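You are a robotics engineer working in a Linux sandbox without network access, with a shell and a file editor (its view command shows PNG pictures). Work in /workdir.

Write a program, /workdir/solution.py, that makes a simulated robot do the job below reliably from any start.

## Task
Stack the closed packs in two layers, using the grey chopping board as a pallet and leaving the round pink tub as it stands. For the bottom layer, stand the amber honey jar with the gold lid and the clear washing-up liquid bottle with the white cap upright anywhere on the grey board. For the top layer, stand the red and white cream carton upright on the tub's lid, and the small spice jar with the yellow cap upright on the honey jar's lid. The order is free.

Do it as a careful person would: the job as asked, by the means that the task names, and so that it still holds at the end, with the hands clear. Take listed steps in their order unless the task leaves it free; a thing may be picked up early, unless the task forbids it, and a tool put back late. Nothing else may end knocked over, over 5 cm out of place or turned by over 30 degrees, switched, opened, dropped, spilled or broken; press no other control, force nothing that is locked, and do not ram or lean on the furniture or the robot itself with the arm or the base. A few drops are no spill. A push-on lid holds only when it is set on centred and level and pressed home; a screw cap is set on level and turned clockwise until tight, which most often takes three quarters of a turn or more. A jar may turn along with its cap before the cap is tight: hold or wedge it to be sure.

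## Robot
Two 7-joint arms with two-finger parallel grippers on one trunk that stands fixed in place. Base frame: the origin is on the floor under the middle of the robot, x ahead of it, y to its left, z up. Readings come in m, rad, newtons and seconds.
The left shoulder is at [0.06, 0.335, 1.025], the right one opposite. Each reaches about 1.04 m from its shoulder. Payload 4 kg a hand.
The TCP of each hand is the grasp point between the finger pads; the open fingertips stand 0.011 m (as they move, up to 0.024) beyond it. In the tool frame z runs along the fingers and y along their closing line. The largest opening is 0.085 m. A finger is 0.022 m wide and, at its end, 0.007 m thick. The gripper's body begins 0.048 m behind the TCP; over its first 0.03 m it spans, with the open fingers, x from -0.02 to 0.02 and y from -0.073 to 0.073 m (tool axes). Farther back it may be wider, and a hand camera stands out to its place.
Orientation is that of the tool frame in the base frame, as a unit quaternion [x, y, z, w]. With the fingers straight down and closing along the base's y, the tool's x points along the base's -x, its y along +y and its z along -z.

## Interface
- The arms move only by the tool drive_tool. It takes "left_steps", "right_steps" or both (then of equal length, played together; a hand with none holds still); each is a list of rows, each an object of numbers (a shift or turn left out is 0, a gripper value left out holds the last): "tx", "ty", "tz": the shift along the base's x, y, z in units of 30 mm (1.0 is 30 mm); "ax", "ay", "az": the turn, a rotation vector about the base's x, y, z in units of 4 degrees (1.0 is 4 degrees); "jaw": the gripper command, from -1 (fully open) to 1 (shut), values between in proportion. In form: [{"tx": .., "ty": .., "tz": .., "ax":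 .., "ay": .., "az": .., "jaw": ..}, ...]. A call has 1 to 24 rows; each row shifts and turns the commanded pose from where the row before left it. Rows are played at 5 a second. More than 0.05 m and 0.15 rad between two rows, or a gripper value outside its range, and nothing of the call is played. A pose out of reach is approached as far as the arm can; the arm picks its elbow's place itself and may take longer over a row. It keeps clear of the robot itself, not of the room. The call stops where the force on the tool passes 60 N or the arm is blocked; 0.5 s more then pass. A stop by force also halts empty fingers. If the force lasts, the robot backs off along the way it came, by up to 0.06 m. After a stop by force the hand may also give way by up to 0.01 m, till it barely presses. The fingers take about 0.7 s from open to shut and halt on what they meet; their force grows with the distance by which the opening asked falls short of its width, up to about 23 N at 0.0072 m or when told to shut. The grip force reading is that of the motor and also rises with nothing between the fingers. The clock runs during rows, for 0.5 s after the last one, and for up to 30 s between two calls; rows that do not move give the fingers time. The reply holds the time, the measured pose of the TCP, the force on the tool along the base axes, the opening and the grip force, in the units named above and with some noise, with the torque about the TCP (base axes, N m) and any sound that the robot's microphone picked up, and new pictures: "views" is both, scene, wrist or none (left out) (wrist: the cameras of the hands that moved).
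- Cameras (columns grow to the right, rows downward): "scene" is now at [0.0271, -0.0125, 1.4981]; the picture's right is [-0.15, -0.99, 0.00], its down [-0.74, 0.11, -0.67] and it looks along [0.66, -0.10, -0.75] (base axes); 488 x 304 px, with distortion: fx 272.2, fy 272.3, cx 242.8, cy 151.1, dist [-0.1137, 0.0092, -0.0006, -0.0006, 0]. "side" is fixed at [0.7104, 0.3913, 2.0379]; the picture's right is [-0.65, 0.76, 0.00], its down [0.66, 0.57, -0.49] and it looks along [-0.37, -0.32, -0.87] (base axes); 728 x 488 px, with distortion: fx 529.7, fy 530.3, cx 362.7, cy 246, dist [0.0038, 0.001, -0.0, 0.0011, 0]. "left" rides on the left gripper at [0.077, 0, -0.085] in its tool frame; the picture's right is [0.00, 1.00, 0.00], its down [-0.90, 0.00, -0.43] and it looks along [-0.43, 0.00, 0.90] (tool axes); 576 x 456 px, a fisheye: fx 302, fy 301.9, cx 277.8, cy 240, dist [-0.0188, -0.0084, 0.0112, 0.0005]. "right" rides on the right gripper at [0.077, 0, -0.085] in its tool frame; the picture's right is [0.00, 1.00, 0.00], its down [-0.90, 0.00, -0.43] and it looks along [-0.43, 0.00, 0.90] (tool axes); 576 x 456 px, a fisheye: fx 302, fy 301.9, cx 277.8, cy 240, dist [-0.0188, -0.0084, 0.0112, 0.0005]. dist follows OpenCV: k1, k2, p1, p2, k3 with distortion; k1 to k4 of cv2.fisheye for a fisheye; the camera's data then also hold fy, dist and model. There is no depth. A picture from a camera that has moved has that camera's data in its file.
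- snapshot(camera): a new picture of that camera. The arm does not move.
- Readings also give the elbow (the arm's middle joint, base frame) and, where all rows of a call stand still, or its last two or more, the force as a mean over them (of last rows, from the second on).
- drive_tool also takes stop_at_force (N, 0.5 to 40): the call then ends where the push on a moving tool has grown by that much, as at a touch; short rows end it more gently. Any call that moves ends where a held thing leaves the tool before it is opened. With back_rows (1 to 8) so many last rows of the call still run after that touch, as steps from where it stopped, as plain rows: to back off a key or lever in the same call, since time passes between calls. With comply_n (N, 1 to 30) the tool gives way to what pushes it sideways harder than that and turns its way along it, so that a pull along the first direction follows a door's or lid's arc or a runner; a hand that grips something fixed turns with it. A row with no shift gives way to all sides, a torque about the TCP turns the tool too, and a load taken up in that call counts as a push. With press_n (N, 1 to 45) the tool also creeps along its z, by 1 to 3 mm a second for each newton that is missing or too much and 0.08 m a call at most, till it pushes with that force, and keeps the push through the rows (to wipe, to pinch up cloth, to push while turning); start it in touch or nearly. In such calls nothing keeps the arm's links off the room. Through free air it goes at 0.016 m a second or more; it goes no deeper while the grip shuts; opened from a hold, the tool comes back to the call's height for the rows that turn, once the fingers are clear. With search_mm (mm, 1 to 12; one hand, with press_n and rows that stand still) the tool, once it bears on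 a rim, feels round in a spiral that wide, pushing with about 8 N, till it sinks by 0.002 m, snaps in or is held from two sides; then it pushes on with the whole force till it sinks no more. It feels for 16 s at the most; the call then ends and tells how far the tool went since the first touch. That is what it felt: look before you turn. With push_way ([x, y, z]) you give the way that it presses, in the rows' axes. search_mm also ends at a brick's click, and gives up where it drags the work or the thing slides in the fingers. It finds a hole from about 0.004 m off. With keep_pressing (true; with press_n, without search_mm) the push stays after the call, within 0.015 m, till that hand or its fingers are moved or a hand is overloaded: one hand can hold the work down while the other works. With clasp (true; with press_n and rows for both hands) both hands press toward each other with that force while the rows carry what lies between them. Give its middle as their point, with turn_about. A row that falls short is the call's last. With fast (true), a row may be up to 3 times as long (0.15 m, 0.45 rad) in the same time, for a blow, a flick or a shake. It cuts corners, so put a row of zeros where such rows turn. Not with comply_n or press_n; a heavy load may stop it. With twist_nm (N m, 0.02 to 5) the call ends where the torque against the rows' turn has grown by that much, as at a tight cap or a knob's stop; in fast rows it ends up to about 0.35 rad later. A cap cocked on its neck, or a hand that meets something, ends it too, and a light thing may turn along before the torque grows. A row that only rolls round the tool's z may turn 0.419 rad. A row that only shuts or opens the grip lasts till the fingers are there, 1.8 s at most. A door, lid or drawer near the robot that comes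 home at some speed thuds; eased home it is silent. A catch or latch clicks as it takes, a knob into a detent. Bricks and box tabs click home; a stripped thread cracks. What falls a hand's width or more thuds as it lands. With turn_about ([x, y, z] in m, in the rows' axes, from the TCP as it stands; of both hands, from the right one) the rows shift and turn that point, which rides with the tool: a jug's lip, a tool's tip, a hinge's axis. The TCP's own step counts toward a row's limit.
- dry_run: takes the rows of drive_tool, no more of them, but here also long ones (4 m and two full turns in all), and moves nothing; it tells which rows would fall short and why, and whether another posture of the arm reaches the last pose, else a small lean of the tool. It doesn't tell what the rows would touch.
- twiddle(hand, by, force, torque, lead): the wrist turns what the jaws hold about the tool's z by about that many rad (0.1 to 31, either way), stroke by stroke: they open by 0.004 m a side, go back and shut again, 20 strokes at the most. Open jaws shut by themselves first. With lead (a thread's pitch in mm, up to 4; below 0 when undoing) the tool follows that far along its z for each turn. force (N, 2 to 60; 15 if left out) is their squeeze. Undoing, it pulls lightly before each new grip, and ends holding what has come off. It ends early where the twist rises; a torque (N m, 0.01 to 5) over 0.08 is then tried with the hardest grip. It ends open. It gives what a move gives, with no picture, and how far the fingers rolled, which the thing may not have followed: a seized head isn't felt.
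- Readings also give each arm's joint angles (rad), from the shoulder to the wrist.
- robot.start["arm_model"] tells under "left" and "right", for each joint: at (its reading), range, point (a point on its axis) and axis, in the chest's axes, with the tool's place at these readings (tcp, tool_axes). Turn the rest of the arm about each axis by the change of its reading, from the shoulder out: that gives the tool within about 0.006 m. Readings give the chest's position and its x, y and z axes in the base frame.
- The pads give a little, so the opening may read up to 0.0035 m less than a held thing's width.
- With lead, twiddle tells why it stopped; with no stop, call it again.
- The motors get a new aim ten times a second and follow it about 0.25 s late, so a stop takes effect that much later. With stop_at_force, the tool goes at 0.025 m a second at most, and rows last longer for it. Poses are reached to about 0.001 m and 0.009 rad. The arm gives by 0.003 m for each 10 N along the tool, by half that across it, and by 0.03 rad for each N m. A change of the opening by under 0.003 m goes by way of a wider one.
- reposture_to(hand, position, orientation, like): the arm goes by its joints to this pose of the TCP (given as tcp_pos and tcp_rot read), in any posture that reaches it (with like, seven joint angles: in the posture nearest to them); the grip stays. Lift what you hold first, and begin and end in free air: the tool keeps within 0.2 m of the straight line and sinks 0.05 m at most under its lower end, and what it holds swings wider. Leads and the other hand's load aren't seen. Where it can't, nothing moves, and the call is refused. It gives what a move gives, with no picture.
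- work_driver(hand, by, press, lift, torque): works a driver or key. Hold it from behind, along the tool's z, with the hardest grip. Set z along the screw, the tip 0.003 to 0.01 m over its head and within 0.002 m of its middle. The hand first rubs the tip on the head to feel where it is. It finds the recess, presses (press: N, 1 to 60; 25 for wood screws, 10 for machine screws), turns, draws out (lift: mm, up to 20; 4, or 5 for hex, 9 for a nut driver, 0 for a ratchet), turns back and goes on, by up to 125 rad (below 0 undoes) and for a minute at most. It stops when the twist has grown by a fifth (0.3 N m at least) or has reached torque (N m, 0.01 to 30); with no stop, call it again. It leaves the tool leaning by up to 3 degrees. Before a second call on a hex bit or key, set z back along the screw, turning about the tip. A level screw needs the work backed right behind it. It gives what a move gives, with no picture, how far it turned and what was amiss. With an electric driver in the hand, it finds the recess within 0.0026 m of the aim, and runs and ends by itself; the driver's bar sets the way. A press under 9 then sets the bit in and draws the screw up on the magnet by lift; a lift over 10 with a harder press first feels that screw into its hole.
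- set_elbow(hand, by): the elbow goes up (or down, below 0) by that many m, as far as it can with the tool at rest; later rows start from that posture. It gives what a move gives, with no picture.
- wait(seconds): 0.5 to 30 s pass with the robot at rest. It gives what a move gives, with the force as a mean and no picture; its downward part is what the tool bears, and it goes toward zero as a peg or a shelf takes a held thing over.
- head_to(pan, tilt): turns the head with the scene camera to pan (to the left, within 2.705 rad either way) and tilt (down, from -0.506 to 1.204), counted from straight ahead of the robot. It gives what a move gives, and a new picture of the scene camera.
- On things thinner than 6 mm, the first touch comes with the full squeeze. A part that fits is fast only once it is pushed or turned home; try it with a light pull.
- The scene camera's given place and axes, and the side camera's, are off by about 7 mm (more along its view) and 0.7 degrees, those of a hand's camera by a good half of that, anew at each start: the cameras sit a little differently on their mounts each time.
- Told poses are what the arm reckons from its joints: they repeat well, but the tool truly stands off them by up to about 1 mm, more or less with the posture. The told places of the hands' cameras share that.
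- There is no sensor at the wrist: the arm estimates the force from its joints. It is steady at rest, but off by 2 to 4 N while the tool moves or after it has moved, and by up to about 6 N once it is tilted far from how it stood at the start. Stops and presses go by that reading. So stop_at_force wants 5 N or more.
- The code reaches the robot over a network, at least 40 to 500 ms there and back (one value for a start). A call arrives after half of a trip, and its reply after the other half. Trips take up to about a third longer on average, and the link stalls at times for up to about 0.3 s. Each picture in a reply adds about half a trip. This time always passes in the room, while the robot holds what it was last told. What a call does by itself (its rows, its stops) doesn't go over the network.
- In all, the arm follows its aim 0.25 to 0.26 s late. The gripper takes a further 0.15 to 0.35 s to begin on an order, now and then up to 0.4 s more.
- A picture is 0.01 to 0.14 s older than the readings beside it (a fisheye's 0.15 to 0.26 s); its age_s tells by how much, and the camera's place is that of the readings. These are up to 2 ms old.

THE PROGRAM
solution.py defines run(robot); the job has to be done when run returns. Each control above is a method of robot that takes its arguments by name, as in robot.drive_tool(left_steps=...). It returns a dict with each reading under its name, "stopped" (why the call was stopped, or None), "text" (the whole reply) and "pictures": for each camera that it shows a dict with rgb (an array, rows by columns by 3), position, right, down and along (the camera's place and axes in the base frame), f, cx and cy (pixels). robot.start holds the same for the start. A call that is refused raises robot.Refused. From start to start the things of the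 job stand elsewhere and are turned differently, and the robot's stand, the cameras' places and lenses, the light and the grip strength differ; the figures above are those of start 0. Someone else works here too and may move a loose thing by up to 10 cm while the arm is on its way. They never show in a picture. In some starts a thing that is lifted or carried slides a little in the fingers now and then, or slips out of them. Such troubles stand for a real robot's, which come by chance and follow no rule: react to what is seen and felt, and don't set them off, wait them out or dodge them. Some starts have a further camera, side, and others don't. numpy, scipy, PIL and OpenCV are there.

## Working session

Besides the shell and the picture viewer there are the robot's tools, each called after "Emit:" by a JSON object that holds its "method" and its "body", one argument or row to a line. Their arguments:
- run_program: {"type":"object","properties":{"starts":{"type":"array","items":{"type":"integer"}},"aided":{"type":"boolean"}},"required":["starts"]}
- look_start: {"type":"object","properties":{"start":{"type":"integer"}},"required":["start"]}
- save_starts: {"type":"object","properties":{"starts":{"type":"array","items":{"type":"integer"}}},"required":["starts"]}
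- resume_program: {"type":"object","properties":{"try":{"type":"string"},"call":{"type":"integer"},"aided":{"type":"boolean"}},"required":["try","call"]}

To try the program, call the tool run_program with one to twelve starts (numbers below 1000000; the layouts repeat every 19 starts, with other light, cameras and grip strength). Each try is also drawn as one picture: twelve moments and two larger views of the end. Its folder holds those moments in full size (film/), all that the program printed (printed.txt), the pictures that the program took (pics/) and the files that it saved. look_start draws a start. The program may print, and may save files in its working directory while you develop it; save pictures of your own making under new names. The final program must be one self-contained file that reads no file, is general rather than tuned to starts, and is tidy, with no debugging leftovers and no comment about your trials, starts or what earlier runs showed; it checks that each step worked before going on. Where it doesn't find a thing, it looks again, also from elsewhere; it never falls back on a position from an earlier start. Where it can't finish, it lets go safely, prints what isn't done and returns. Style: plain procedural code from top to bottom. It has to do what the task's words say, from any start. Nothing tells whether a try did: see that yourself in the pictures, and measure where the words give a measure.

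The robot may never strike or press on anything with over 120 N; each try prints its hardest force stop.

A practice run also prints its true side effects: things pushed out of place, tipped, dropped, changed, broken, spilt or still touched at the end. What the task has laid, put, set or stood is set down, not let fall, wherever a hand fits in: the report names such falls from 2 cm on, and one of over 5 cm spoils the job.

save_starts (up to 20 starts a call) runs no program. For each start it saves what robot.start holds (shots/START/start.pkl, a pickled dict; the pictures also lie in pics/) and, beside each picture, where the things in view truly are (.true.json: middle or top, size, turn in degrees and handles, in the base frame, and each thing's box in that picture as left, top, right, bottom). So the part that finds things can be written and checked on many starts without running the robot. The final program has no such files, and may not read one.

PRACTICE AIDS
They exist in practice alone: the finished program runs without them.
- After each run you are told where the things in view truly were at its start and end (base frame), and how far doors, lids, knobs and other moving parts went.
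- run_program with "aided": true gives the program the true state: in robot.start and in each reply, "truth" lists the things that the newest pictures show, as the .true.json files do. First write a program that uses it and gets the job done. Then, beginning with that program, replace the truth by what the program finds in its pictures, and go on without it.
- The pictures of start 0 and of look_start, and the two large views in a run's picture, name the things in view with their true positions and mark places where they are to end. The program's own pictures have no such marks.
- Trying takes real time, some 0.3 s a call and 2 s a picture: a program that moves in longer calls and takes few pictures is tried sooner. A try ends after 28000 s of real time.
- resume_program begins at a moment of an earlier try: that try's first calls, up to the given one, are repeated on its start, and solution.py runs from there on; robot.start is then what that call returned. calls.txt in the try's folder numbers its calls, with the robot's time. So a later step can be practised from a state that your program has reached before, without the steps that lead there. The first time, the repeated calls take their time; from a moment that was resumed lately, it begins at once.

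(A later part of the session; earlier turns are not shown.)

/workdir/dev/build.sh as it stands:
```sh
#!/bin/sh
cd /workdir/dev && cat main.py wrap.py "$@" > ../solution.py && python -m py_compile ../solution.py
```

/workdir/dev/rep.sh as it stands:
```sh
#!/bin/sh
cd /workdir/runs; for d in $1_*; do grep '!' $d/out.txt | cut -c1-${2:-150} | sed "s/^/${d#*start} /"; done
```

```bash
cd /workdir && cp dev/main.py dev/main_014.py && dev/rep.sh 014 170 | grep -v "REFUSED reposture"; dev/build.sh
```

```text
38  34   70.4 check_hold bottle [754 94 900 -244] rel [0 -0 -155] pitch 27.7 !LOOSE w 0.0605 F [0.1, 0.6, -2.5]
38  36   72.2 check_hold bottle [754 93 920 -250] rel [0 -0 -155] pitch 27.7 !LOOSE w 0.0605 F [0.3, 0.3, -5.0]
38  39   75.9 check_hold bottle [717 68 920 -316] rel [0 -0 -155] pitch 27.6 !LOOSE w 0.0605 F [0.1, 0.8, -3.5]
38  42   79.5 check_hold bottle [678 41 919 -415] rel [1 -0 -155] pitch 27.5 !LOOSE w 0.0605 F [0.3, 0.4, -4.4]
38  43   79.5 resting_place !REST bottle from [110 -27 11] to [69 -57 12]
38  46   88.4 check_hold bottle [640 14 921 -489] rel [1 -0 -155] pitch 27.5 !LOOSE w 0.0605 F [1.3, -0.4, -5.4]
38  49   91.3 check_hold bottle [638 12 919 -506] rel [1 -0 -155] pitch 27.4 !LOOSE w 0.0605 F [0.6, 0.6, -4.5]
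38  56  101.8 regrip !REGRIP bottle [638 13 908 -511] True
38  89  157.6 check_hold carton [489 -137 909 85] rel [1 -0 -120] pitch 41.3 !LOOSE w 0.0549 F [-0.1, 0.1, -2.2]
38  91  159.2 check_hold carton [489 -136 920 84] rel [1 -0 -120] pitch 41.3 !LOOSE w 0.0549 F [-0.3, 1.1, -4.9]
38  94  162.8 check_hold carton [490 -89 919 196] rel [1 -0 -120] pitch 41.3 !LOOSE w 0.0549 F [-1.1, 0.0, -4.9]
38  95  162.8 resting_place !REST carton from [-78 -157 11] to [-79 -205 0]
38  98  171.8 check_hold carton [489 -136 921 77] rel [1 -0 -120] pitch 41.4 !LOOSE w 0.0549 F [-0.3, 0.8, -6.2]
38 105  182.8 regrip !REGRIP carton [490 -136 908 80] True
38 155  260.1 check_hold honey [490 -374 908 81] rel [1 -0 -96] pitch 49.8 !LOOSE w 0.054 F [-0.7, 0.3, -2.5]
38 157  261.7 check_hold honey [490 -374 920 84] rel [1 -0 -96] pitch 49.8 !LOOSE w 0.054 F [0.1, 0.8, -4.8]
38 160  264.0 check_hold honey [493 -325 920 152] rel [1 -0 -96] pitch 49.8 !LOOSE w 0.054 F [-1.9, 0.3, -5.2]
38 163  266.2 check_hold honey [497 -275 920 221] rel [1 -0 -96] pitch 49.8 !LOOSE w 0.054 F [1.5, 1.2, -5.0]
38 166  268.9 check_hold honey [501 -228 920 303] rel [1 -0 -96] pitch 49.8 !LOOSE w 0.054 F [-0.2, 0.3, -5.0]
38 169  271.6 check_hold honey [503 -179 920 377] rel [1 -0 -97] pitch 49.8 !LOOSE w 0.054 F [0.1, 0.5, -4.0]
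38 172  274.2 check_hold honey [508 -131 919 434] rel [1 -0 -97] pitch 49.9 !LOOSE w 0.054 F [-1.9, 0.8, -4.8]
38 175  277.4 check_hold honey [510 -80 920 515] rel [1 -0 -97] pitch 50.1 !LOOSE w 0.054 F [0.1, 1.2, -3.6]
38 176  277.4 resting_place !REST honey from [-58 -148 12] to [-55 -100 12]
38 179  286.4 check_hold honey [513 -31 919 588] rel [0 -0 -97] pitch 50.3 !LOOSE w 0.054 F [-0.8, -0.5, -4.5]
38 186  297.0 regrip !REGRIP honey [514 -31 907 590] True
38 219  363.2 check_hold spice [515 246 900 -535] rel [1 -1 -84] pitch 49.9 !LOOSE w 0.0428 F [0.5, 0.7, -1.9]
38 221  365.0 check_hold spice [516 245 920 -535] rel [1 -1 -83] pitch 49.9 !LOOSE w 0.0428 F [0.8, 1.0, -2.1]
38 224  368.9 check_hold spice [488 211 920 -549] rel [1 -1 -83] pitch 49.9 !LOOSE w 0.0428 F [0.3, -0.1, -2.1]
38 227  372.6 check_hold spice [466 172 920 -573] rel [2 -1 -83] pitch 49.8 !LOOSE w 0.0428 F [0.3, 1.3, -3.0]
38 230  376.1 check_hold spice [452 128 920 -593] rel [2 -1 -84] pitch 49.8 !LOOSE w 0.0428 F [0.6, 1.6, -1.7]
38 233  379.4 check_hold spice [452 127 967 -598] rel [2 -1 -83] pitch 49.8 !LOOSE w 0.0428 F [0.3, 0.1, -3.0]
38 236  383.0 check_hold spice [455 82 966 -604] rel [2 -1 -84] pitch 49.8 !LOOSE w 0.0428 F [0.6, 1.2, -1.3]
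38 239  386.6 check_hold spice [472 45 968 -622] rel [2 -1 -84] pitch 49.8 !LOOSE w 0.0428 F [0.1, 0.6, -1.1]
38 242  389.8 check_hold spice [476 36 967 -639] rel [2 -1 -84] pitch 49.8 !LOOSE w 0.0428 F [-0.7, 1.3, -1.1]
38 245  393.5 check_hold spice [476 36 1043 -639] rel [2 -1 -84] pitch 49.8 !LOOSE w 0.0428 F [0.6, 0.1, -2.3]
38 248  396.5 check_hold spice [501 -1 1044 -659] rel [2 -1 -84] pitch 49.8 !LOOSE w 0.0428 F [-1.2, 0.8, -2.6]
38 251  399.5 check_hold spice [515 -18 1044 -661] rel [1 -1 -83] pitch 49.9 !LOOSE w 0.0428 F [-0.3, 2.0, -2.1]
38 255  406.2 check_hold spice [515 -19 1024 -658] rel [2 -1 -84] pitch 49.8 !LOOSE w 0.0428 F [0.7, 0.7, 0.2]
41  34  100.1 check_hold bottle [820 49 900 -270] rel [1 0 -156] pitch 27.4 !LOOSE w 0.0605 F [-2.4, -0.3, -0.9]
41  35  104.4 move !SHORT [2 -1 12][0.508, 0.644, 0.199, 1.377, 0.368, 0.031, -0.508]
41  36  104.4 check_hold bottle [824 47 900 -276] rel [-4 0 -188] pitch 28.9 !LOOSE w 0.0299 F [-0.5, -1.8, 10.0]
41  38  108.8 move !SHORT [-2 1 -13][0.433, 0.651, 0.073, 1.279, 0.374, 0.182, -0.456]
41  39  108.8 check_hold bottle [819 50 906 -272] rel [-5 0 -188] pitch 29.2 !LOOSE w 0.0299 F [-2.4, -0.4, -3.5]
41  42  112.8 check_hold bottle [819 50 921 -268] rel [-6 0 -188] pitch 29.5 !LOOSE w 0.0299 F [-2.5, -0.7, -3.8]
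41  45  119.0 check_hold bottle [777 27 921 -355] rel [-6 0 -187] pitch 29.5 !LOOSE w 0.0299 F [-2.0, -1.0, -3.7]
41  46  119.0 resting_place !REST bottle from [110 -40 13] to [68 -61 12]
41  49  129.8 check_hold bottle [733 6 920 -445] rel [-6 0 -187] pitch 29.6 !LOOSE w 0.0299 F [-2.9, 0.3, -3.6]
41  56  145.9 regrip !REGRIP bottle [730 9 908 -451] True
41  89  222.6 check_hold carton [580 -225 908 -1553] rel [-1 0 -117] pitch 35.1 !LOOSE w 0.0547 F [-0.1, -0.3, 0.9]
41  91  225.9 check_hold carton [580 -225 908 -1551] rel [5 0 -131] pitch 32.6 !LOOSE w 0.0547 F [-0.7, -0.7, 3.2]
41  94  230.1 check_hold carton [582 -213 917 -1516] rel [5 0 -132] pitch 32.2 !LOOSE w 0.0547 F [-1.8, 0.5, -3.4]
41  97  234.4 check_hold carton [589 -164 920 -1341] rel [6 0 -132] pitch 32.1 !LOOSE w 0.0547 F [-1.6, 0.3, -3.2]
41 100  239.0 check_hold carton [598 -116 920 -1181] rel [6 0 -132] pitch 31.9 !LOOSE w 0.0547 F [-2.3, -1.4, -5.0]
41 103  243.7 check_hold carton [609 -67 920 -1007] rel [6 0 -132] pitch 32.0 !LOOSE w 0.0547 F [-1.7, -1.4, -2.3]
41 104  243.7 resting_place !REST carton from [-59 -133 12] to [-46 -86 12]
41 107  254.6 check_hold carton [621 -20 920 -836] rel [6 0 -132] pitch 31.9 !LOOSE w 0.0547 F [-1.6, -0.7, -3.6]
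41 114  268.7 regrip !REGRIP carton [622 -23 907 -835] True
41 158  358.1 check_hold honey [599 -319 908 35] rel [1 -0 -97] pitch 49.3 !LOOSE w 0.0558 F [1.3, -0.7, 0.8]
41 160  360.8 check_hold honey [599 -319 920 34] rel [1 -0 -97] pitch 49.3 !LOOSE w 0.0558 F [-0.5, 0.4, -3.6]
41 163  364.9 check_hold honey [601 -277 920 98] rel [1 -0 -97] pitch 49.3 !LOOSE w 0.0558 F [-0.2, -0.9, -3.3]
41 166  369.6 check_hold honey [603 -237 919 163] rel [-2 -0 -98] pitch 51.3 !LOOSE w 0.0547 F [-0.4, -0.2, -3.7]
41 169  374.1 check_hold honey [604 -196 920 232] rel [-3 -0 -98] pitch 51.6 !LOOSE w 0.0547 F [0.0, -0.4, -2.7]
41 172  379.0 check_hold honey [606 -153 920 304] rel [-3 -0 -98] pitch 51.5 !LOOSE w 0.0547 F [0.2, 0.2, -3.9]
41 175  384.2 check_hold honey [608 -114 920 367] rel [-3 -0 -98] pitch 51.7 !LOOSE w 0.0547 F [-1.7, -0.4, -2.5]
41 178  389.4 check_hold honey [611 -72 919 431] rel [-3 -0 -99] pitch 51.8 !LOOSE w 0.0547 F [0.3, -1.0, -3.4]
41 179  389.4 resting_place !REST honey from [-55 -139 11] to [-54 -98 12]
41 182  401.0 check_hold honey [611 -31 918 500] rel [-6 -0 -100] pitch 53.6 !LOOSE w 0.0544 F [0.1, -0.5, -3.5]
41 189  415.8 regrip !REGRIP honey [613 -35 908 501] True
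41 222  492.6 check_hold spice [618 262 900 -309] rel [1 0 -82] pitch 50.1 !LOOSE w 0.0422 F [-2.4, -0.7, -0.2]
41 224  495.6 check_hold spice [618 262 920 -309] rel [1 0 -82] pitch 50.1 !LOOSE w 0.0422 F [-3.0, -1.8, -1.9]
41 227  501.1 check_hold spice [595 224 920 -338] rel [1 0 -81] pitch 50.1 !LOOSE w 0.0422 F [-1.8, -0.9, -0.7]
41 230  506.5 check_hold spice [575 183 920 -383] rel [1 0 -81] pitch 50.1 !LOOSE w 0.0422 F [-2.6, -0.6, -1.4]
41 233  512.1 check_hold spice [559 147 920 -418] rel [1 0 -81] pitch 50.1 !LOOSE w 0.0422 F [-1.9, -0.4, -1.2]
41 236  517.1 check_hold spice [550 108 920 -452] rel [1 0 -81] pitch 50.1 !LOOSE w 0.0422 F [-2.1, -0.1, -1.2]
41 239  522.4 check_hold spice [551 59 920 -497] rel [1 0 -81] pitch 50.1 !LOOSE w 0.0422 F [-1.8, 1.5, -1.6]
41 240  522.4 resting_place !REST spice from [-115 -8 12] to [-48 195 -10]
41 242  528.3 check_hold spice [554 105 920 -461] rel [1 0 -82] pitch 50.1 !LOOSE w 0.0422 F [-1.7, -0.3, -2.3]
41 245  533.8 check_hold spice [559 149 920 -415] rel [1 0 -81] pitch 50.1 !LOOSE w 0.0422 F [-2.3, -1.0, -2.5]
41 248  539.4 check_hold spice [576 191 920 -372] rel [1 0 -81] pitch 50.1 !LOOSE w 0.0422 F [-2.8, -2.4, -1.5]
41 251  545.2 check_hold spice [597 230 920 -341] rel [1 0 -81] pitch 50.2 !LOOSE w 0.0422 F [-2.8, -0.7, -2.6]
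41 254  550.9 check_hold spice [619 261 920 -310] rel [1 0 -82] pitch 50.2 !LOOSE w 0.0422 F [-3.2, -1.4, -1.8]
41 261  567.0 regrip !REGRIP spice [618 261 900 -309] True
45  34   72.3 check_hold bottle [772 73 900 -354] rel [1 0 -156] pitch 28.3 !LOOSE w 0.0612 F [1.4, 2.0, 2.2]
45  36   74.3 check_hold bottle [773 73 920 -354] rel [1 0 -156] pitch 28.3 !LOOSE w 0.0612 F [-0.2, 2.8, -3.7]
45  39   78.5 check_hold bottle [733 46 920 -415] rel [1 0 -156] pitch 28.4 !LOOSE w 0.0612 F [2.1, 2.0, -2.9]
45  40   78.5 resting_place !REST bottle from [114 -20 12] to [154 8 -8]
45  43   87.1 check_hold bottle [775 74 920 -347] rel [1 0 -156] pitch 28.3 !LOOSE w 0.0612 F [0.5, 1.5, -2.2]
45  50   98.9 regrip !REGRIP bottle [773 74 900 -349] True
45  88  158.4 check_hold carton [569 -222 908 -60] rel [0 0 -119] pitch 41.5 !LOOSE w 0.055 F [-1.1, 1.5, -0.1]
45  90  160.1 check_hold carton [569 -221 920 -60] rel [1 0 -119] pitch 41.5 !LOOSE w 0.055 F [-1.3, 0.2, -3.6]
45  93  163.5 check_hold carton [560 -185 920 13] rel [1 0 -119] pitch 41.5 !LOOSE w 0.055 F [-2.1, 0.3, -4.6]
45  96  166.9 check_hold carton [554 -146 920 103] rel [1 0 -119] pitch 41.5 !LOOSE w 0.055 F [-1.9, 0.6, -5.1]
45  99  170.5 check_hold carton [555 -99 920 192] rel [1 0 -119] pitch 41.5 !LOOSE w 0.055 F [-0.5, 0.4, -5.1]
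45 100  170.5 resting_place !REST carton from [-64 -165 12] to [-63 -226 12]
45 103  178.8 check_hold carton [555 -148 920 88] rel [0 0 -119] pitch 41.5 !LOOSE w 0.055 F [-1.2, 0.8, -3.2]
45 106  182.8 check_hold carton [555 -159 920 70] rel [0 0 -119] pitch 41.5 !LOOSE w 0.055 F [-0.7, 1.6, -2.8]
45 113  193.4 regrip !REGRIP carton [556 -159 908 73] True
45 118  198.8 check_hold carton [554 -118 908 153] rel [4 -0 -113] pitch 40.1 !LOOSE w 0.055 F [-1.4, 3.2, -0.3]
45 119  198.8 resting_place !REST carton from [-65 -185 0] to [-64 -215 12]
45 121  202.0 check_hold carton [553 -118 918 157] rel [4 -0 -114] pitch 40.0 !LOOSE w 0.055 F [-0.9, 1.8, -3.9]
45 125  211.3 check_hold carton [555 -147 921 98] rel [5 -0 -114] pitch 39.7 !LOOSE w 0.055 F [-1.7, 2.4, -3.5]
45 132  222.4 regrip !REGRIP carton [557 -148 908 94] True
45 182  290.6 check_hold honey [547 -382 908 -97] rel [0 -0 -95] pitch 50.6 !LOOSE w 0.0558 F [-1.0, 1.5, -1.5]
45 184  292.4 check_hold honey [547 -383 920 -102] rel [0 -0 -95] pitch 50.5 !LOOSE w 0.0558 F [-1.2, 0.7, -3.7]
45 187  294.8 check_hold honey [550 -345 920 -31] rel [0 -0 -95] pitch 50.6 !LOOSE w 0.0558 F [-0.6, 1.6, -3.4]
45 190  297.2 check_hold honey [550 -308 921 36] rel [0 -0 -95] pitch 50.6 !LOOSE w 0.0558 F [-0.6, 1.1, -3.9]
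45 193  299.6 check_hold honey [552 -270 920 108] rel [0 -0 -95] pitch 50.6 !LOOSE w 0.0558 F [-0.4, 2.1, -3.8]
45 196  302.5 check_hold honey [556 -220 920 203] rel [0 -0 -95] pitch 50.6 !LOOSE w 0.0558 F [-1.9, -0.5, -5.0]
45 199  305.9 check_hold honey [557 -171 921 286] rel [0 -0 -95] pitch 50.6 !LOOSE w 0.0558 F [-1.5, 1.5, -3.5]
45 202  309.7 check_hold honey [560 -121 920 380] rel [0 -0 -95] pitch 50.7 !LOOSE w 0.0558 F [-1.6, 3.0, -3.6]
45 205  314.0 check_hold honey [563 -72 919 455] rel [-0 -0 -96] pitch 51.0 !LOOSE w 0.0558 F [0.0, 0.7, -3.1]
45 206  314.0 resting_place !REST honey from [-56 -138 11] to [-55 -100 12]
45 209  323.8 check_hold honey [566 -35 920 538] rel [-3 -0 -96] pitch 52.6 !LOOSE w 0.055 F [-1.6, 2.7, -3.7]
45 216  335.3 regrip !REGRIP honey [565 -34 907 539] True
45 249  392.6 check_hold spice [521 274 900 -129] rel [1 -0 -81] pitch 49.7 !LOOSE w 0.0429 F [1.2, 3.1, 0.8]
45 251  395.1 check_hold spice [520 273 899 -138] rel [3 -0 -102] pitch 48.7 !LOOSE w 0.0382 F [0.7, 1.2, 2.2]
45 254  398.3 check_hold spice [519 263 920 -143] rel [4 -0 -103] pitch 48.5 !LOOSE w 0.0382 F [2.6, 1.2, -2.3]
45 257  401.9 check_hold spice [514 222 921 -208] rel [4 -0 -102] pitch 48.4 !LOOSE w 0.0382 F [1.1, 3.1, -0.1]
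45 260  405.8 check_hold spice [509 178 920 -280] rel [4 -0 -102] pitch 48.2 !LOOSE w 0.0382 F [1.6, 1.6, 0.3]
45 261  405.8 resting_place !REST spice from [-110 112 12] to [-100 197 12]
45 263  412.0 check_hold spice [515 225 919 -210] rel [4 -0 -102] pitch 48.5 !LOOSE w 0.0382 F [-0.9, 4.5, -0.9]
45 266  417.6 check_hold spice [518 263 920 -143] rel [4 -0 -103] pitch 48.6 !LOOSE w 0.0382 F [0.3, 3.3, -1.3]
45 273  430.6 regrip !REGRIP spice [519 264 900 -142] True
47  34   83.5 check_hold bottle [727 83 900 -450] rel [1 -0 -156] pitch 27.9 !LOOSE w 0.0611 F [-1.8, 0.2, 0.1]
47  36   85.7 check_hold bottle [727 82 919 -451] rel [1 -0 -156] pitch 27.8 !LOOSE w 0.0611 F [-1.9, 0.1, -4.2]
47  39   90.0 check_hold bottle [690 54 920 -476] rel [1 -0 -156] pitch 27.9 !LOOSE w 0.0611 F [-2.3, -0.5, -2.9]
47  40   90.0 resting_place !REST bottle from [120 -12 12] to [157 17 -7]
47  43   99.1 check_hold bottle [728 84 920 -448] rel [1 -0 -156] pitch 27.9 !LOOSE w 0.0611 F [-2.3, -0.6, -3.3]
47  50  111.3 regrip !REGRIP bottle [728 84 901 -448] True
47  88  178.3 check_hold carton [475 -165 907 -948] rel [-0 -1 -120] pitch 50.1 !LOOSE w 0.0549 F [-1.0, 0.8, 1.8]
47  90  180.2 check_hold carton [476 -164 920 -943] rel [-0 -1 -120] pitch 50.1 !LOOSE w 0.0549 F [-1.2, -0.1, -2.1]
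47  93  183.4 check_hold carton [489 -125 920 -872] rel [-1 -1 -120] pitch 50.2 !LOOSE w 0.0549 F [-0.5, -1.1, -2.8]
47  96  186.9 check_hold carton [502 -86 920 -798] rel [-0 -1 -120] pitch 50.1 !LOOSE w 0.0549 F [-0.2, -0.8, -2.1]
47  97  186.9 resting_place !REST carton from [-68 -152 12] to [-48 -93 12]
47 100  195.5 check_hold carton [518 -39 920 -699] rel [-1 -1 -120] pitch 50.2 !LOOSE w 0.0549 F [-0.4, -1.6, -2.9]
47 103  199.6 check_hold carton [520 -27 920 -688] rel [-1 -1 -120] pitch 50.3 !LOOSE w 0.0549 F [-0.3, -0.5, -2.7]
47 110  211.2 regrip !REGRIP carton [522 -27 908 -680] True
47 154  279.7 check_hold honey [462 -267 909 -176] rel [2 -1 -96] pitch 49.3 !LOOSE w 0.0542 F [0.0, -0.2, 0.6]
47 156  281.6 check_hold honey [463 -267 920 -174] rel [2 -1 -96] pitch 49.4 !LOOSE w 0.0542 F [0.7, -0.6, -3.9]
47 159  284.6 check_hold honey [471 -225 920 -51] rel [2 -1 -96] pitch 49.4 !LOOSE w 0.0542 F [0.0, 0.5, -3.0]
47 162  288.0 check_hold honey [481 -183 920 96] rel [2 -1 -96] pitch 49.2 !LOOSE w 0.0542 F [0.1, -1.3, -4.0]
47 165  291.4 check_hold honey [490 -140 920 223] rel [2 -1 -96] pitch 49.3 !LOOSE w 0.0542 F [0.6, 1.0, -3.6]
47 168  295.4 check_hold honey [499 -98 920 366] rel [2 -1 -96] pitch 49.3 !LOOSE w 0.0542 F [0.4, 0.0, -2.5]
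47 171  299.5 check_hold honey [508 -57 919 493] rel [1 -1 -97] pitch 49.6 !LOOSE w 0.0542 F [1.6, 0.2, -2.8]
47 172  299.5 resting_place !REST honey from [-62 -123 11] to [-58 -105 12]
47 175  309.5 check_hold honey [511 -40 920 547] rel [1 -1 -97] pitch 49.5 !LOOSE w 0.0542 F [1.3, -0.2, -3.9]
47 182  321.2 regrip !REGRIP honey [511 -39 907 553] True
47 215  380.0 check_hold spice [500 324 900 -287] rel [2 0 -83] pitch 49.5 !LOOSE w 0.0425 F [-1.6, -1.3, 1.1]
47 217  382.2 check_hold spice [501 324 920 -280] rel [2 0 -83] pitch 49.5 !LOOSE w 0.0425 F [-0.9, -1.2, -0.6]
47 220  385.7 check_hold spice [490 286 919 -326] rel [2 0 -83] pitch 49.5 !LOOSE w 0.0425 F [-1.2, -0.3, -0.5]
47 223  389.3 check_hold spice [477 239 921 -382] rel [2 0 -83] pitch 49.5 !LOOSE w 0.0425 F [-1.5, -0.3, -0.6]
47 226  393.7 check_hold spice [466 190 920 -431] rel [2 0 -83] pitch 49.3 !LOOSE w 0.0425 F [-1.1, 0.0, -0.9]
47 229  397.6 check_hold spice [458 143 920 -477] rel [2 0 -83] pitch 49.4 !LOOSE w 0.0425 F [-1.1, -0.1, -0.2]
47 232  401.6 check_hold spice [453 95 920 -538] rel [2 0 -82] pitch 49.3 !LOOSE w 0.0425 F [0.2, 0.9, -0.4]
47 235  405.4 check_hold spice [453 47 919 -587] rel [2 0 -83] pitch 49.3 !LOOSE w 0.0425 F [-1.3, 0.0, -0.1]
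47 236  405.4 resting_place !REST spice from [-116 -19 11] to [-86 198 12]
47 238  410.2 check_hold spice [453 92 920 -548] rel [2 0 -83] pitch 49.4 !LOOSE w 0.0425 F [-0.2, -0.7, -0.8]
47 241  414.4 check_hold spice [458 137 920 -485] rel [2 0 -83] pitch 49.5 !LOOSE w 0.0425 F [-0.4, -1.5, -1.8]
47 244  418.8 check_hold spice [465 182 920 -443] rel [2 0 -83] pitch 49.2 !LOOSE w 0.0425 F [-0.6, -1.4, -0.8]
47 247  423.0 check_hold spice [474 227 920 -396] rel [2 0 -83] pitch 49.4 !LOOSE w 0.0425 F [-1.6, -1.2, -0.4]
47 250  427.3 check_hold spice [484 263 920 -348] rel [0 0 -82] pitch 50.5 !LOOSE w 0.0418 F [-0.9, -1.1, -0.2]
47 257  440.5 regrip !REGRIP spice [482 264 900 -342] True
51  34   93.2 check_hold bottle [891 17 900 -362] rel [-3 0 -156] pitch 21.9 !LOOSE w 0.0612 F [-0.2, 0.1, 0.0]
51  36   95.8 check_hold bottle [891 18 920 -359] rel [-4 0 -155] pitch 22.0 !LOOSE w 0.0612 F [0.5, 1.3, -6.8]
51  39   99.8 check_hold bottle [845 18 920 -372] rel [-3 0 -156] pitch 22.0 !LOOSE w 0.0612 F [-0.6, 0.7, -3.6]
51  42  103.9 check_hold bottle [798 17 920 -392] rel [-3 0 -156] pitch 22.0 !LOOSE w 0.0612 F [0.4, 1.2, -4.4]
51  45  108.0 check_hold bottle [752 12 920 -395] rel [-3 0 -156] pitch 21.9 !LOOSE w 0.0612 F [-1.3, 0.4, -5.0]
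51  48  112.4 check_hold bottle [705 6 920 -410] rel [-3 0 -156] pitch 21.9 !LOOSE w 0.0612 F [0.0, 0.3, -6.3]
51  49  112.4 resting_place !REST bottle from [87 -59 12] to [65 -65 12]
51  52  122.4 check_hold bottle [682 -1 920 -412] rel [-3 0 -156] pitch 22.0 !LOOSE w 0.0612 F [-0.5, 0.7, -4.7]
51  59  135.8 regrip !REGRIP bottle [682 -1 907 -418] True
51  92  213.3 check_hold carton [516 -162 907 -300] rel [-0 -0 -121] pitch 42.4 !LOOSE w 0.0547 F [0.7, 1.4, -1.2]
51  94  215.6 check_hold carton [516 -162 920 -300] rel [-0 -0 -121] pitch 42.4 !LOOSE w 0.0547 F [-1.4, 1.5, -4.9]
51  97  219.4 check_hold carton [529 -124 920 -313] rel [-0 -0 -121] pitch 42.5 !LOOSE w 0.0547 F [1.5, 1.6, -3.6]
51 100  223.4 check_hold carton [544 -85 920 -312] rel [-0 -0 -121] pitch 42.5 !LOOSE w 0.0547 F [-0.1, 0.5, -4.5]
51 101  223.4 resting_place !REST carton from [-74 -150 12] to [-52 -91 12]
51 104  232.1 check_hold carton [561 -39 919 -337] rel [-0 -0 -121] pitch 42.4 !LOOSE w 0.0547 F [0.6, 1.3, -3.6]
51 107  236.5 check_hold carton [566 -27 921 -327] rel [-0 -0 -121] pitch 42.4 !LOOSE w 0.0547 F [-0.7, -0.2, -2.8]
51 114  249.5 regrip !REGRIP carton [566 -27 907 -327] True
51 161  331.7 check_hold honey [533 -282 908 107] rel [0 0 -95] pitch 49.7 !LOOSE w 0.0544 F [-1.0, 1.7, 2.1]
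51 163  334.0 check_hold honey [533 -282 920 107] rel [0 0 -95] pitch 49.7 !LOOSE w 0.0544 F [-2.0, 0.4, -1.5]
51 166  337.6 check_hold honey [537 -237 920 178] rel [0 0 -95] pitch 49.7 !LOOSE w 0.0544 F [0.0, 2.2, -0.7]
51 169  341.8 check_hold honey [543 -193 920 263] rel [-0 0 -95] pitch 49.8 !LOOSE w 0.0544 F [-1.2, 0.5, -1.2]
51 172  345.9 check_hold honey [549 -148 920 345] rel [0 0 -95] pitch 49.7 !LOOSE w 0.0544 F [-2.0, 0.2, -1.1]
51 175  350.6 check_hold honey [555 -104 920 400] rel [-0 0 -96] pitch 49.9 !LOOSE w 0.0544 F [-2.9, -0.1, -2.0]
51 178  355.2 check_hold honey [559 -59 920 502] rel [-0 0 -96] pitch 50.0 !LOOSE w 0.0544 F [-0.4, 0.1, -1.3]
51 179  355.2 resting_place !REST honey from [-59 -124 12] to [-56 -106 12]
51 182  366.0 check_hold honey [563 -41 920 525] rel [-1 0 -96] pitch 50.1 !LOOSE w 0.0544 F [-2.9, -1.8, -1.2]
51 189  380.0 regrip !REGRIP honey [563 -41 907 519] True
51 222  456.5 check_hold spice [580 325 900 -26] rel [3 0 -82] pitch 49.5 !LOOSE w 0.0428 F [1.5, 1.1, -0.9]
51 224  459.0 check_hold spice [582 326 921 -23] rel [3 0 -82] pitch 49.5 !LOOSE w 0.0428 F [0.7, 0.1, -2.4]
51 227  463.0 check_hold spice [561 290 919 -83] rel [3 0 -83] pitch 49.5 !LOOSE w 0.0428 F [-0.3, 1.5, -3.9]
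51 230  467.0 check_hold spice [542 255 920 -148] rel [3 0 -83] pitch 49.5 !LOOSE w 0.0428 F [-0.1, 2.4, -1.5]
51 233  471.7 check_hold spice [526 219 920 -216] rel [3 0 -83] pitch 49.5 !LOOSE w 0.0428 F [1.6, 1.4, -1.9]
51 236  476.2 check_hold spice [513 184 920 -267] rel [3 0 -83] pitch 49.5 !LOOSE w 0.0428 F [0.4, 2.2, -1.2]
51 239  480.8 check_hold spice [502 136 920 -359] rel [3 0 -83] pitch 49.4 !LOOSE w 0.0428 F [0.2, 0.6, -0.5]
51 242  485.3 check_hold spice [498 88 920 -430] rel [3 0 -83] pitch 49.4 !LOOSE w 0.0428 F [-0.6, 1.8, -2.4]
51 243  485.3 resting_place !REST spice from [-120 25 12] to [-70 203 12]
51 245  490.6 check_hold spice [507 132 920 -364] rel [3 0 -83] pitch 49.4 !LOOSE w 0.0428 F [-0.2, -1.1, -1.1]
51 248  495.7 check_hold spice [518 175 921 -286] rel [3 0 -83] pitch 49.5 !LOOSE w 0.0428 F [-1.4, 1.8, -1.8]
51 251  500.8 check_hold spice [531 219 920 -205] rel [2 0 -83] pitch 49.6 !LOOSE w 0.0428 F [-0.8, 1.5, -0.3]
51 254  506.1 check_hold spice [547 260 920 -142] rel [2 0 -83] pitch 49.7 !LOOSE w 0.0428 F [0.3, 2.3, -0.3]
51 257  510.5 check_hold spice [548 266 920 -130] rel [2 0 -83] pitch 49.6 !LOOSE w 0.0428 F [1.2, 3.1, -2.0]
51 264  524.9 regrip !REGRIP spice [548 266 900 -126] True
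55  34   80.5 check_hold bottle [781 74 900 -526] rel [0 0 -156] pitch 28.1 !LOOSE w 0.0612 F [-0.8, 1.5, 2.3]
55  36   83.2 check_hold bottle [780 73 920 -527] rel [-0 0 -156] pitch 28.2 !LOOSE w 0.0612 F [-2.6, 2.9, -1.3]
55  39   88.1 check_hold bottle [741 48 920 -519] rel [-0 0 -156] pitch 28.2 !LOOSE w 0.0612 F [-1.8, 1.2, -2.3]
55  40   88.1 resting_place !REST bottle from [123 -20 12] to [162 6 -7]
55  43   98.5 check_hold bottle [780 74 920 -520] rel [0 0 -156] pitch 28.1 !LOOSE w 0.0612 F [-1.2, 1.9, -1.6]
55  50  112.4 regrip !REGRIP bottle [780 74 901 -528] True
55  88  189.0 check_hold carton [553 -145 908 -938] rel [-1 -0 -119] pitch 41.9 !LOOSE w 0.0549 F [-3.2, 1.0, 2.5]
55  90  191.3 check_hold carton [554 -145 920 -938] rel [-1 -0 -119] pitch 41.8 !LOOSE w 0.0549 F [-3.0, 0.8, -2.5]
55  93  195.6 check_hold carton [560 -98 921 -835] rel [-1 -0 -119] pitch 41.9 !LOOSE w 0.0549 F [-4.4, 1.5, -1.1]
55  94  195.6 resting_place !REST carton from [-58 -166 13] to [-65 -213 -2]
55  97  205.9 check_hold carton [554 -145 919 -944] rel [-1 -0 -119] pitch 41.8 !LOOSE w 0.0549 F [-3.7, 2.8, -1.2]
55 104  217.9 regrip !REGRIP carton [555 -145 908 -941] True
55 157  305.1 check_hold honey [566 -368 908 -68] rel [1 0 -96] pitch 48.9 !LOOSE w 0.0552 F [0.2, 3.1, 0.6]
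55 159  307.5 check_hold honey [565 -368 920 -74] rel [1 0 -96] pitch 48.9 !LOOSE w 0.0552 F [0.4, 1.0, -3.3]
55 162  310.9 check_hold honey [566 -321 920 15] rel [2 0 -96] pitch 48.8 !LOOSE w 0.0552 F [-0.4, 1.9, -2.0]
55 165  314.4 check_hold honey [566 -271 920 108] rel [1 0 -96] pitch 48.8 !LOOSE w 0.0552 F [-0.5, 1.5, -1.8]
55 168  318.3 check_hold honey [567 -225 920 186] rel [1 0 -96] pitch 48.9 !LOOSE w 0.0552 F [-0.4, 1.6, -2.7]
55 171  322.4 check_hold honey [565 -176 920 281] rel [1 0 -96] pitch 48.9 !LOOSE w 0.0552 F [0.3, 0.9, -2.7]
55 174  326.3 check_hold honey [567 -128 920 363] rel [1 0 -96] pitch 48.9 !LOOSE w 0.0552 F [0.2, 1.2, -3.7]
55 177  330.8 check_hold honey [567 -81 919 442] rel [1 0 -96] pitch 49.2 !LOOSE w 0.0552 F [-0.6, 1.6, -2.4]
55 178  330.8 resting_place !REST honey from [-52 -149 11] to [-52 -100 12]
55 181  341.5 check_hold honey [567 -31 920 537] rel [1 0 -96] pitch 49.2 !LOOSE w 0.0552 F [-0.2, 1.4, -2.9]
55 188  354.4 regrip !REGRIP honey [567 -31 907 540] True
55 221  420.3 check_hold spice [497 308 900 -333] rel [0 1 -82] pitch 50.4 !LOOSE w 0.0429 F [-0.6, 2.1, 1.8]
55 223  422.9 check_hold spice [498 309 920 -335] rel [0 1 -82] pitch 50.4 !LOOSE w 0.0429 F [-1.2, 1.2, -0.9]
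55 226  427.1 check_hold spice [497 262 920 -365] rel [0 1 -82] pitch 50.4 !LOOSE w 0.0429 F [-2.6, 2.2, 0.2]
55 229  431.6 check_hold spice [501 214 920 -408] rel [0 1 -82] pitch 50.3 !LOOSE w 0.0429 F [-2.5, 2.0, -0.6]
55 232  436.1 check_hold spice [503 167 920 -449] rel [1 1 -82] pitch 50.2 !LOOSE w 0.0429 F [-1.4, 2.3, 0.6]
55 235  440.4 check_hold spice [508 121 920 -490] rel [1 1 -82] pitch 50.2 !LOOSE w 0.0429 F [-1.2, 2.1, 0.7]
55 236  440.4 resting_place !REST spice from [-111 55 12] to [-121 207 12]
55 238  446.4 check_hold spice [506 168 920 -458] rel [1 1 -82] pitch 50.2 !LOOSE w 0.0429 F [-1.3, 2.5, 0.1]
55 241  451.9 check_hold spice [506 215 920 -411] rel [0 1 -82] pitch 50.4 !LOOSE w 0.0429 F [-0.5, 1.7, -0.1]
55 244  457.3 check_hold spice [501 264 920 -361] rel [0 1 -82] pitch 50.3 !LOOSE w 0.0429 F [-0.7, 1.3, 1.5]
55 247  461.4 check_hold spice [498 272 920 -372] rel [0 1 -82] pitch 50.5 !LOOSE w 0.0429 F [-1.7, 1.5, 1.0]
55 254  475.0 regrip !REGRIP spice [498 273 900 -362] True
```

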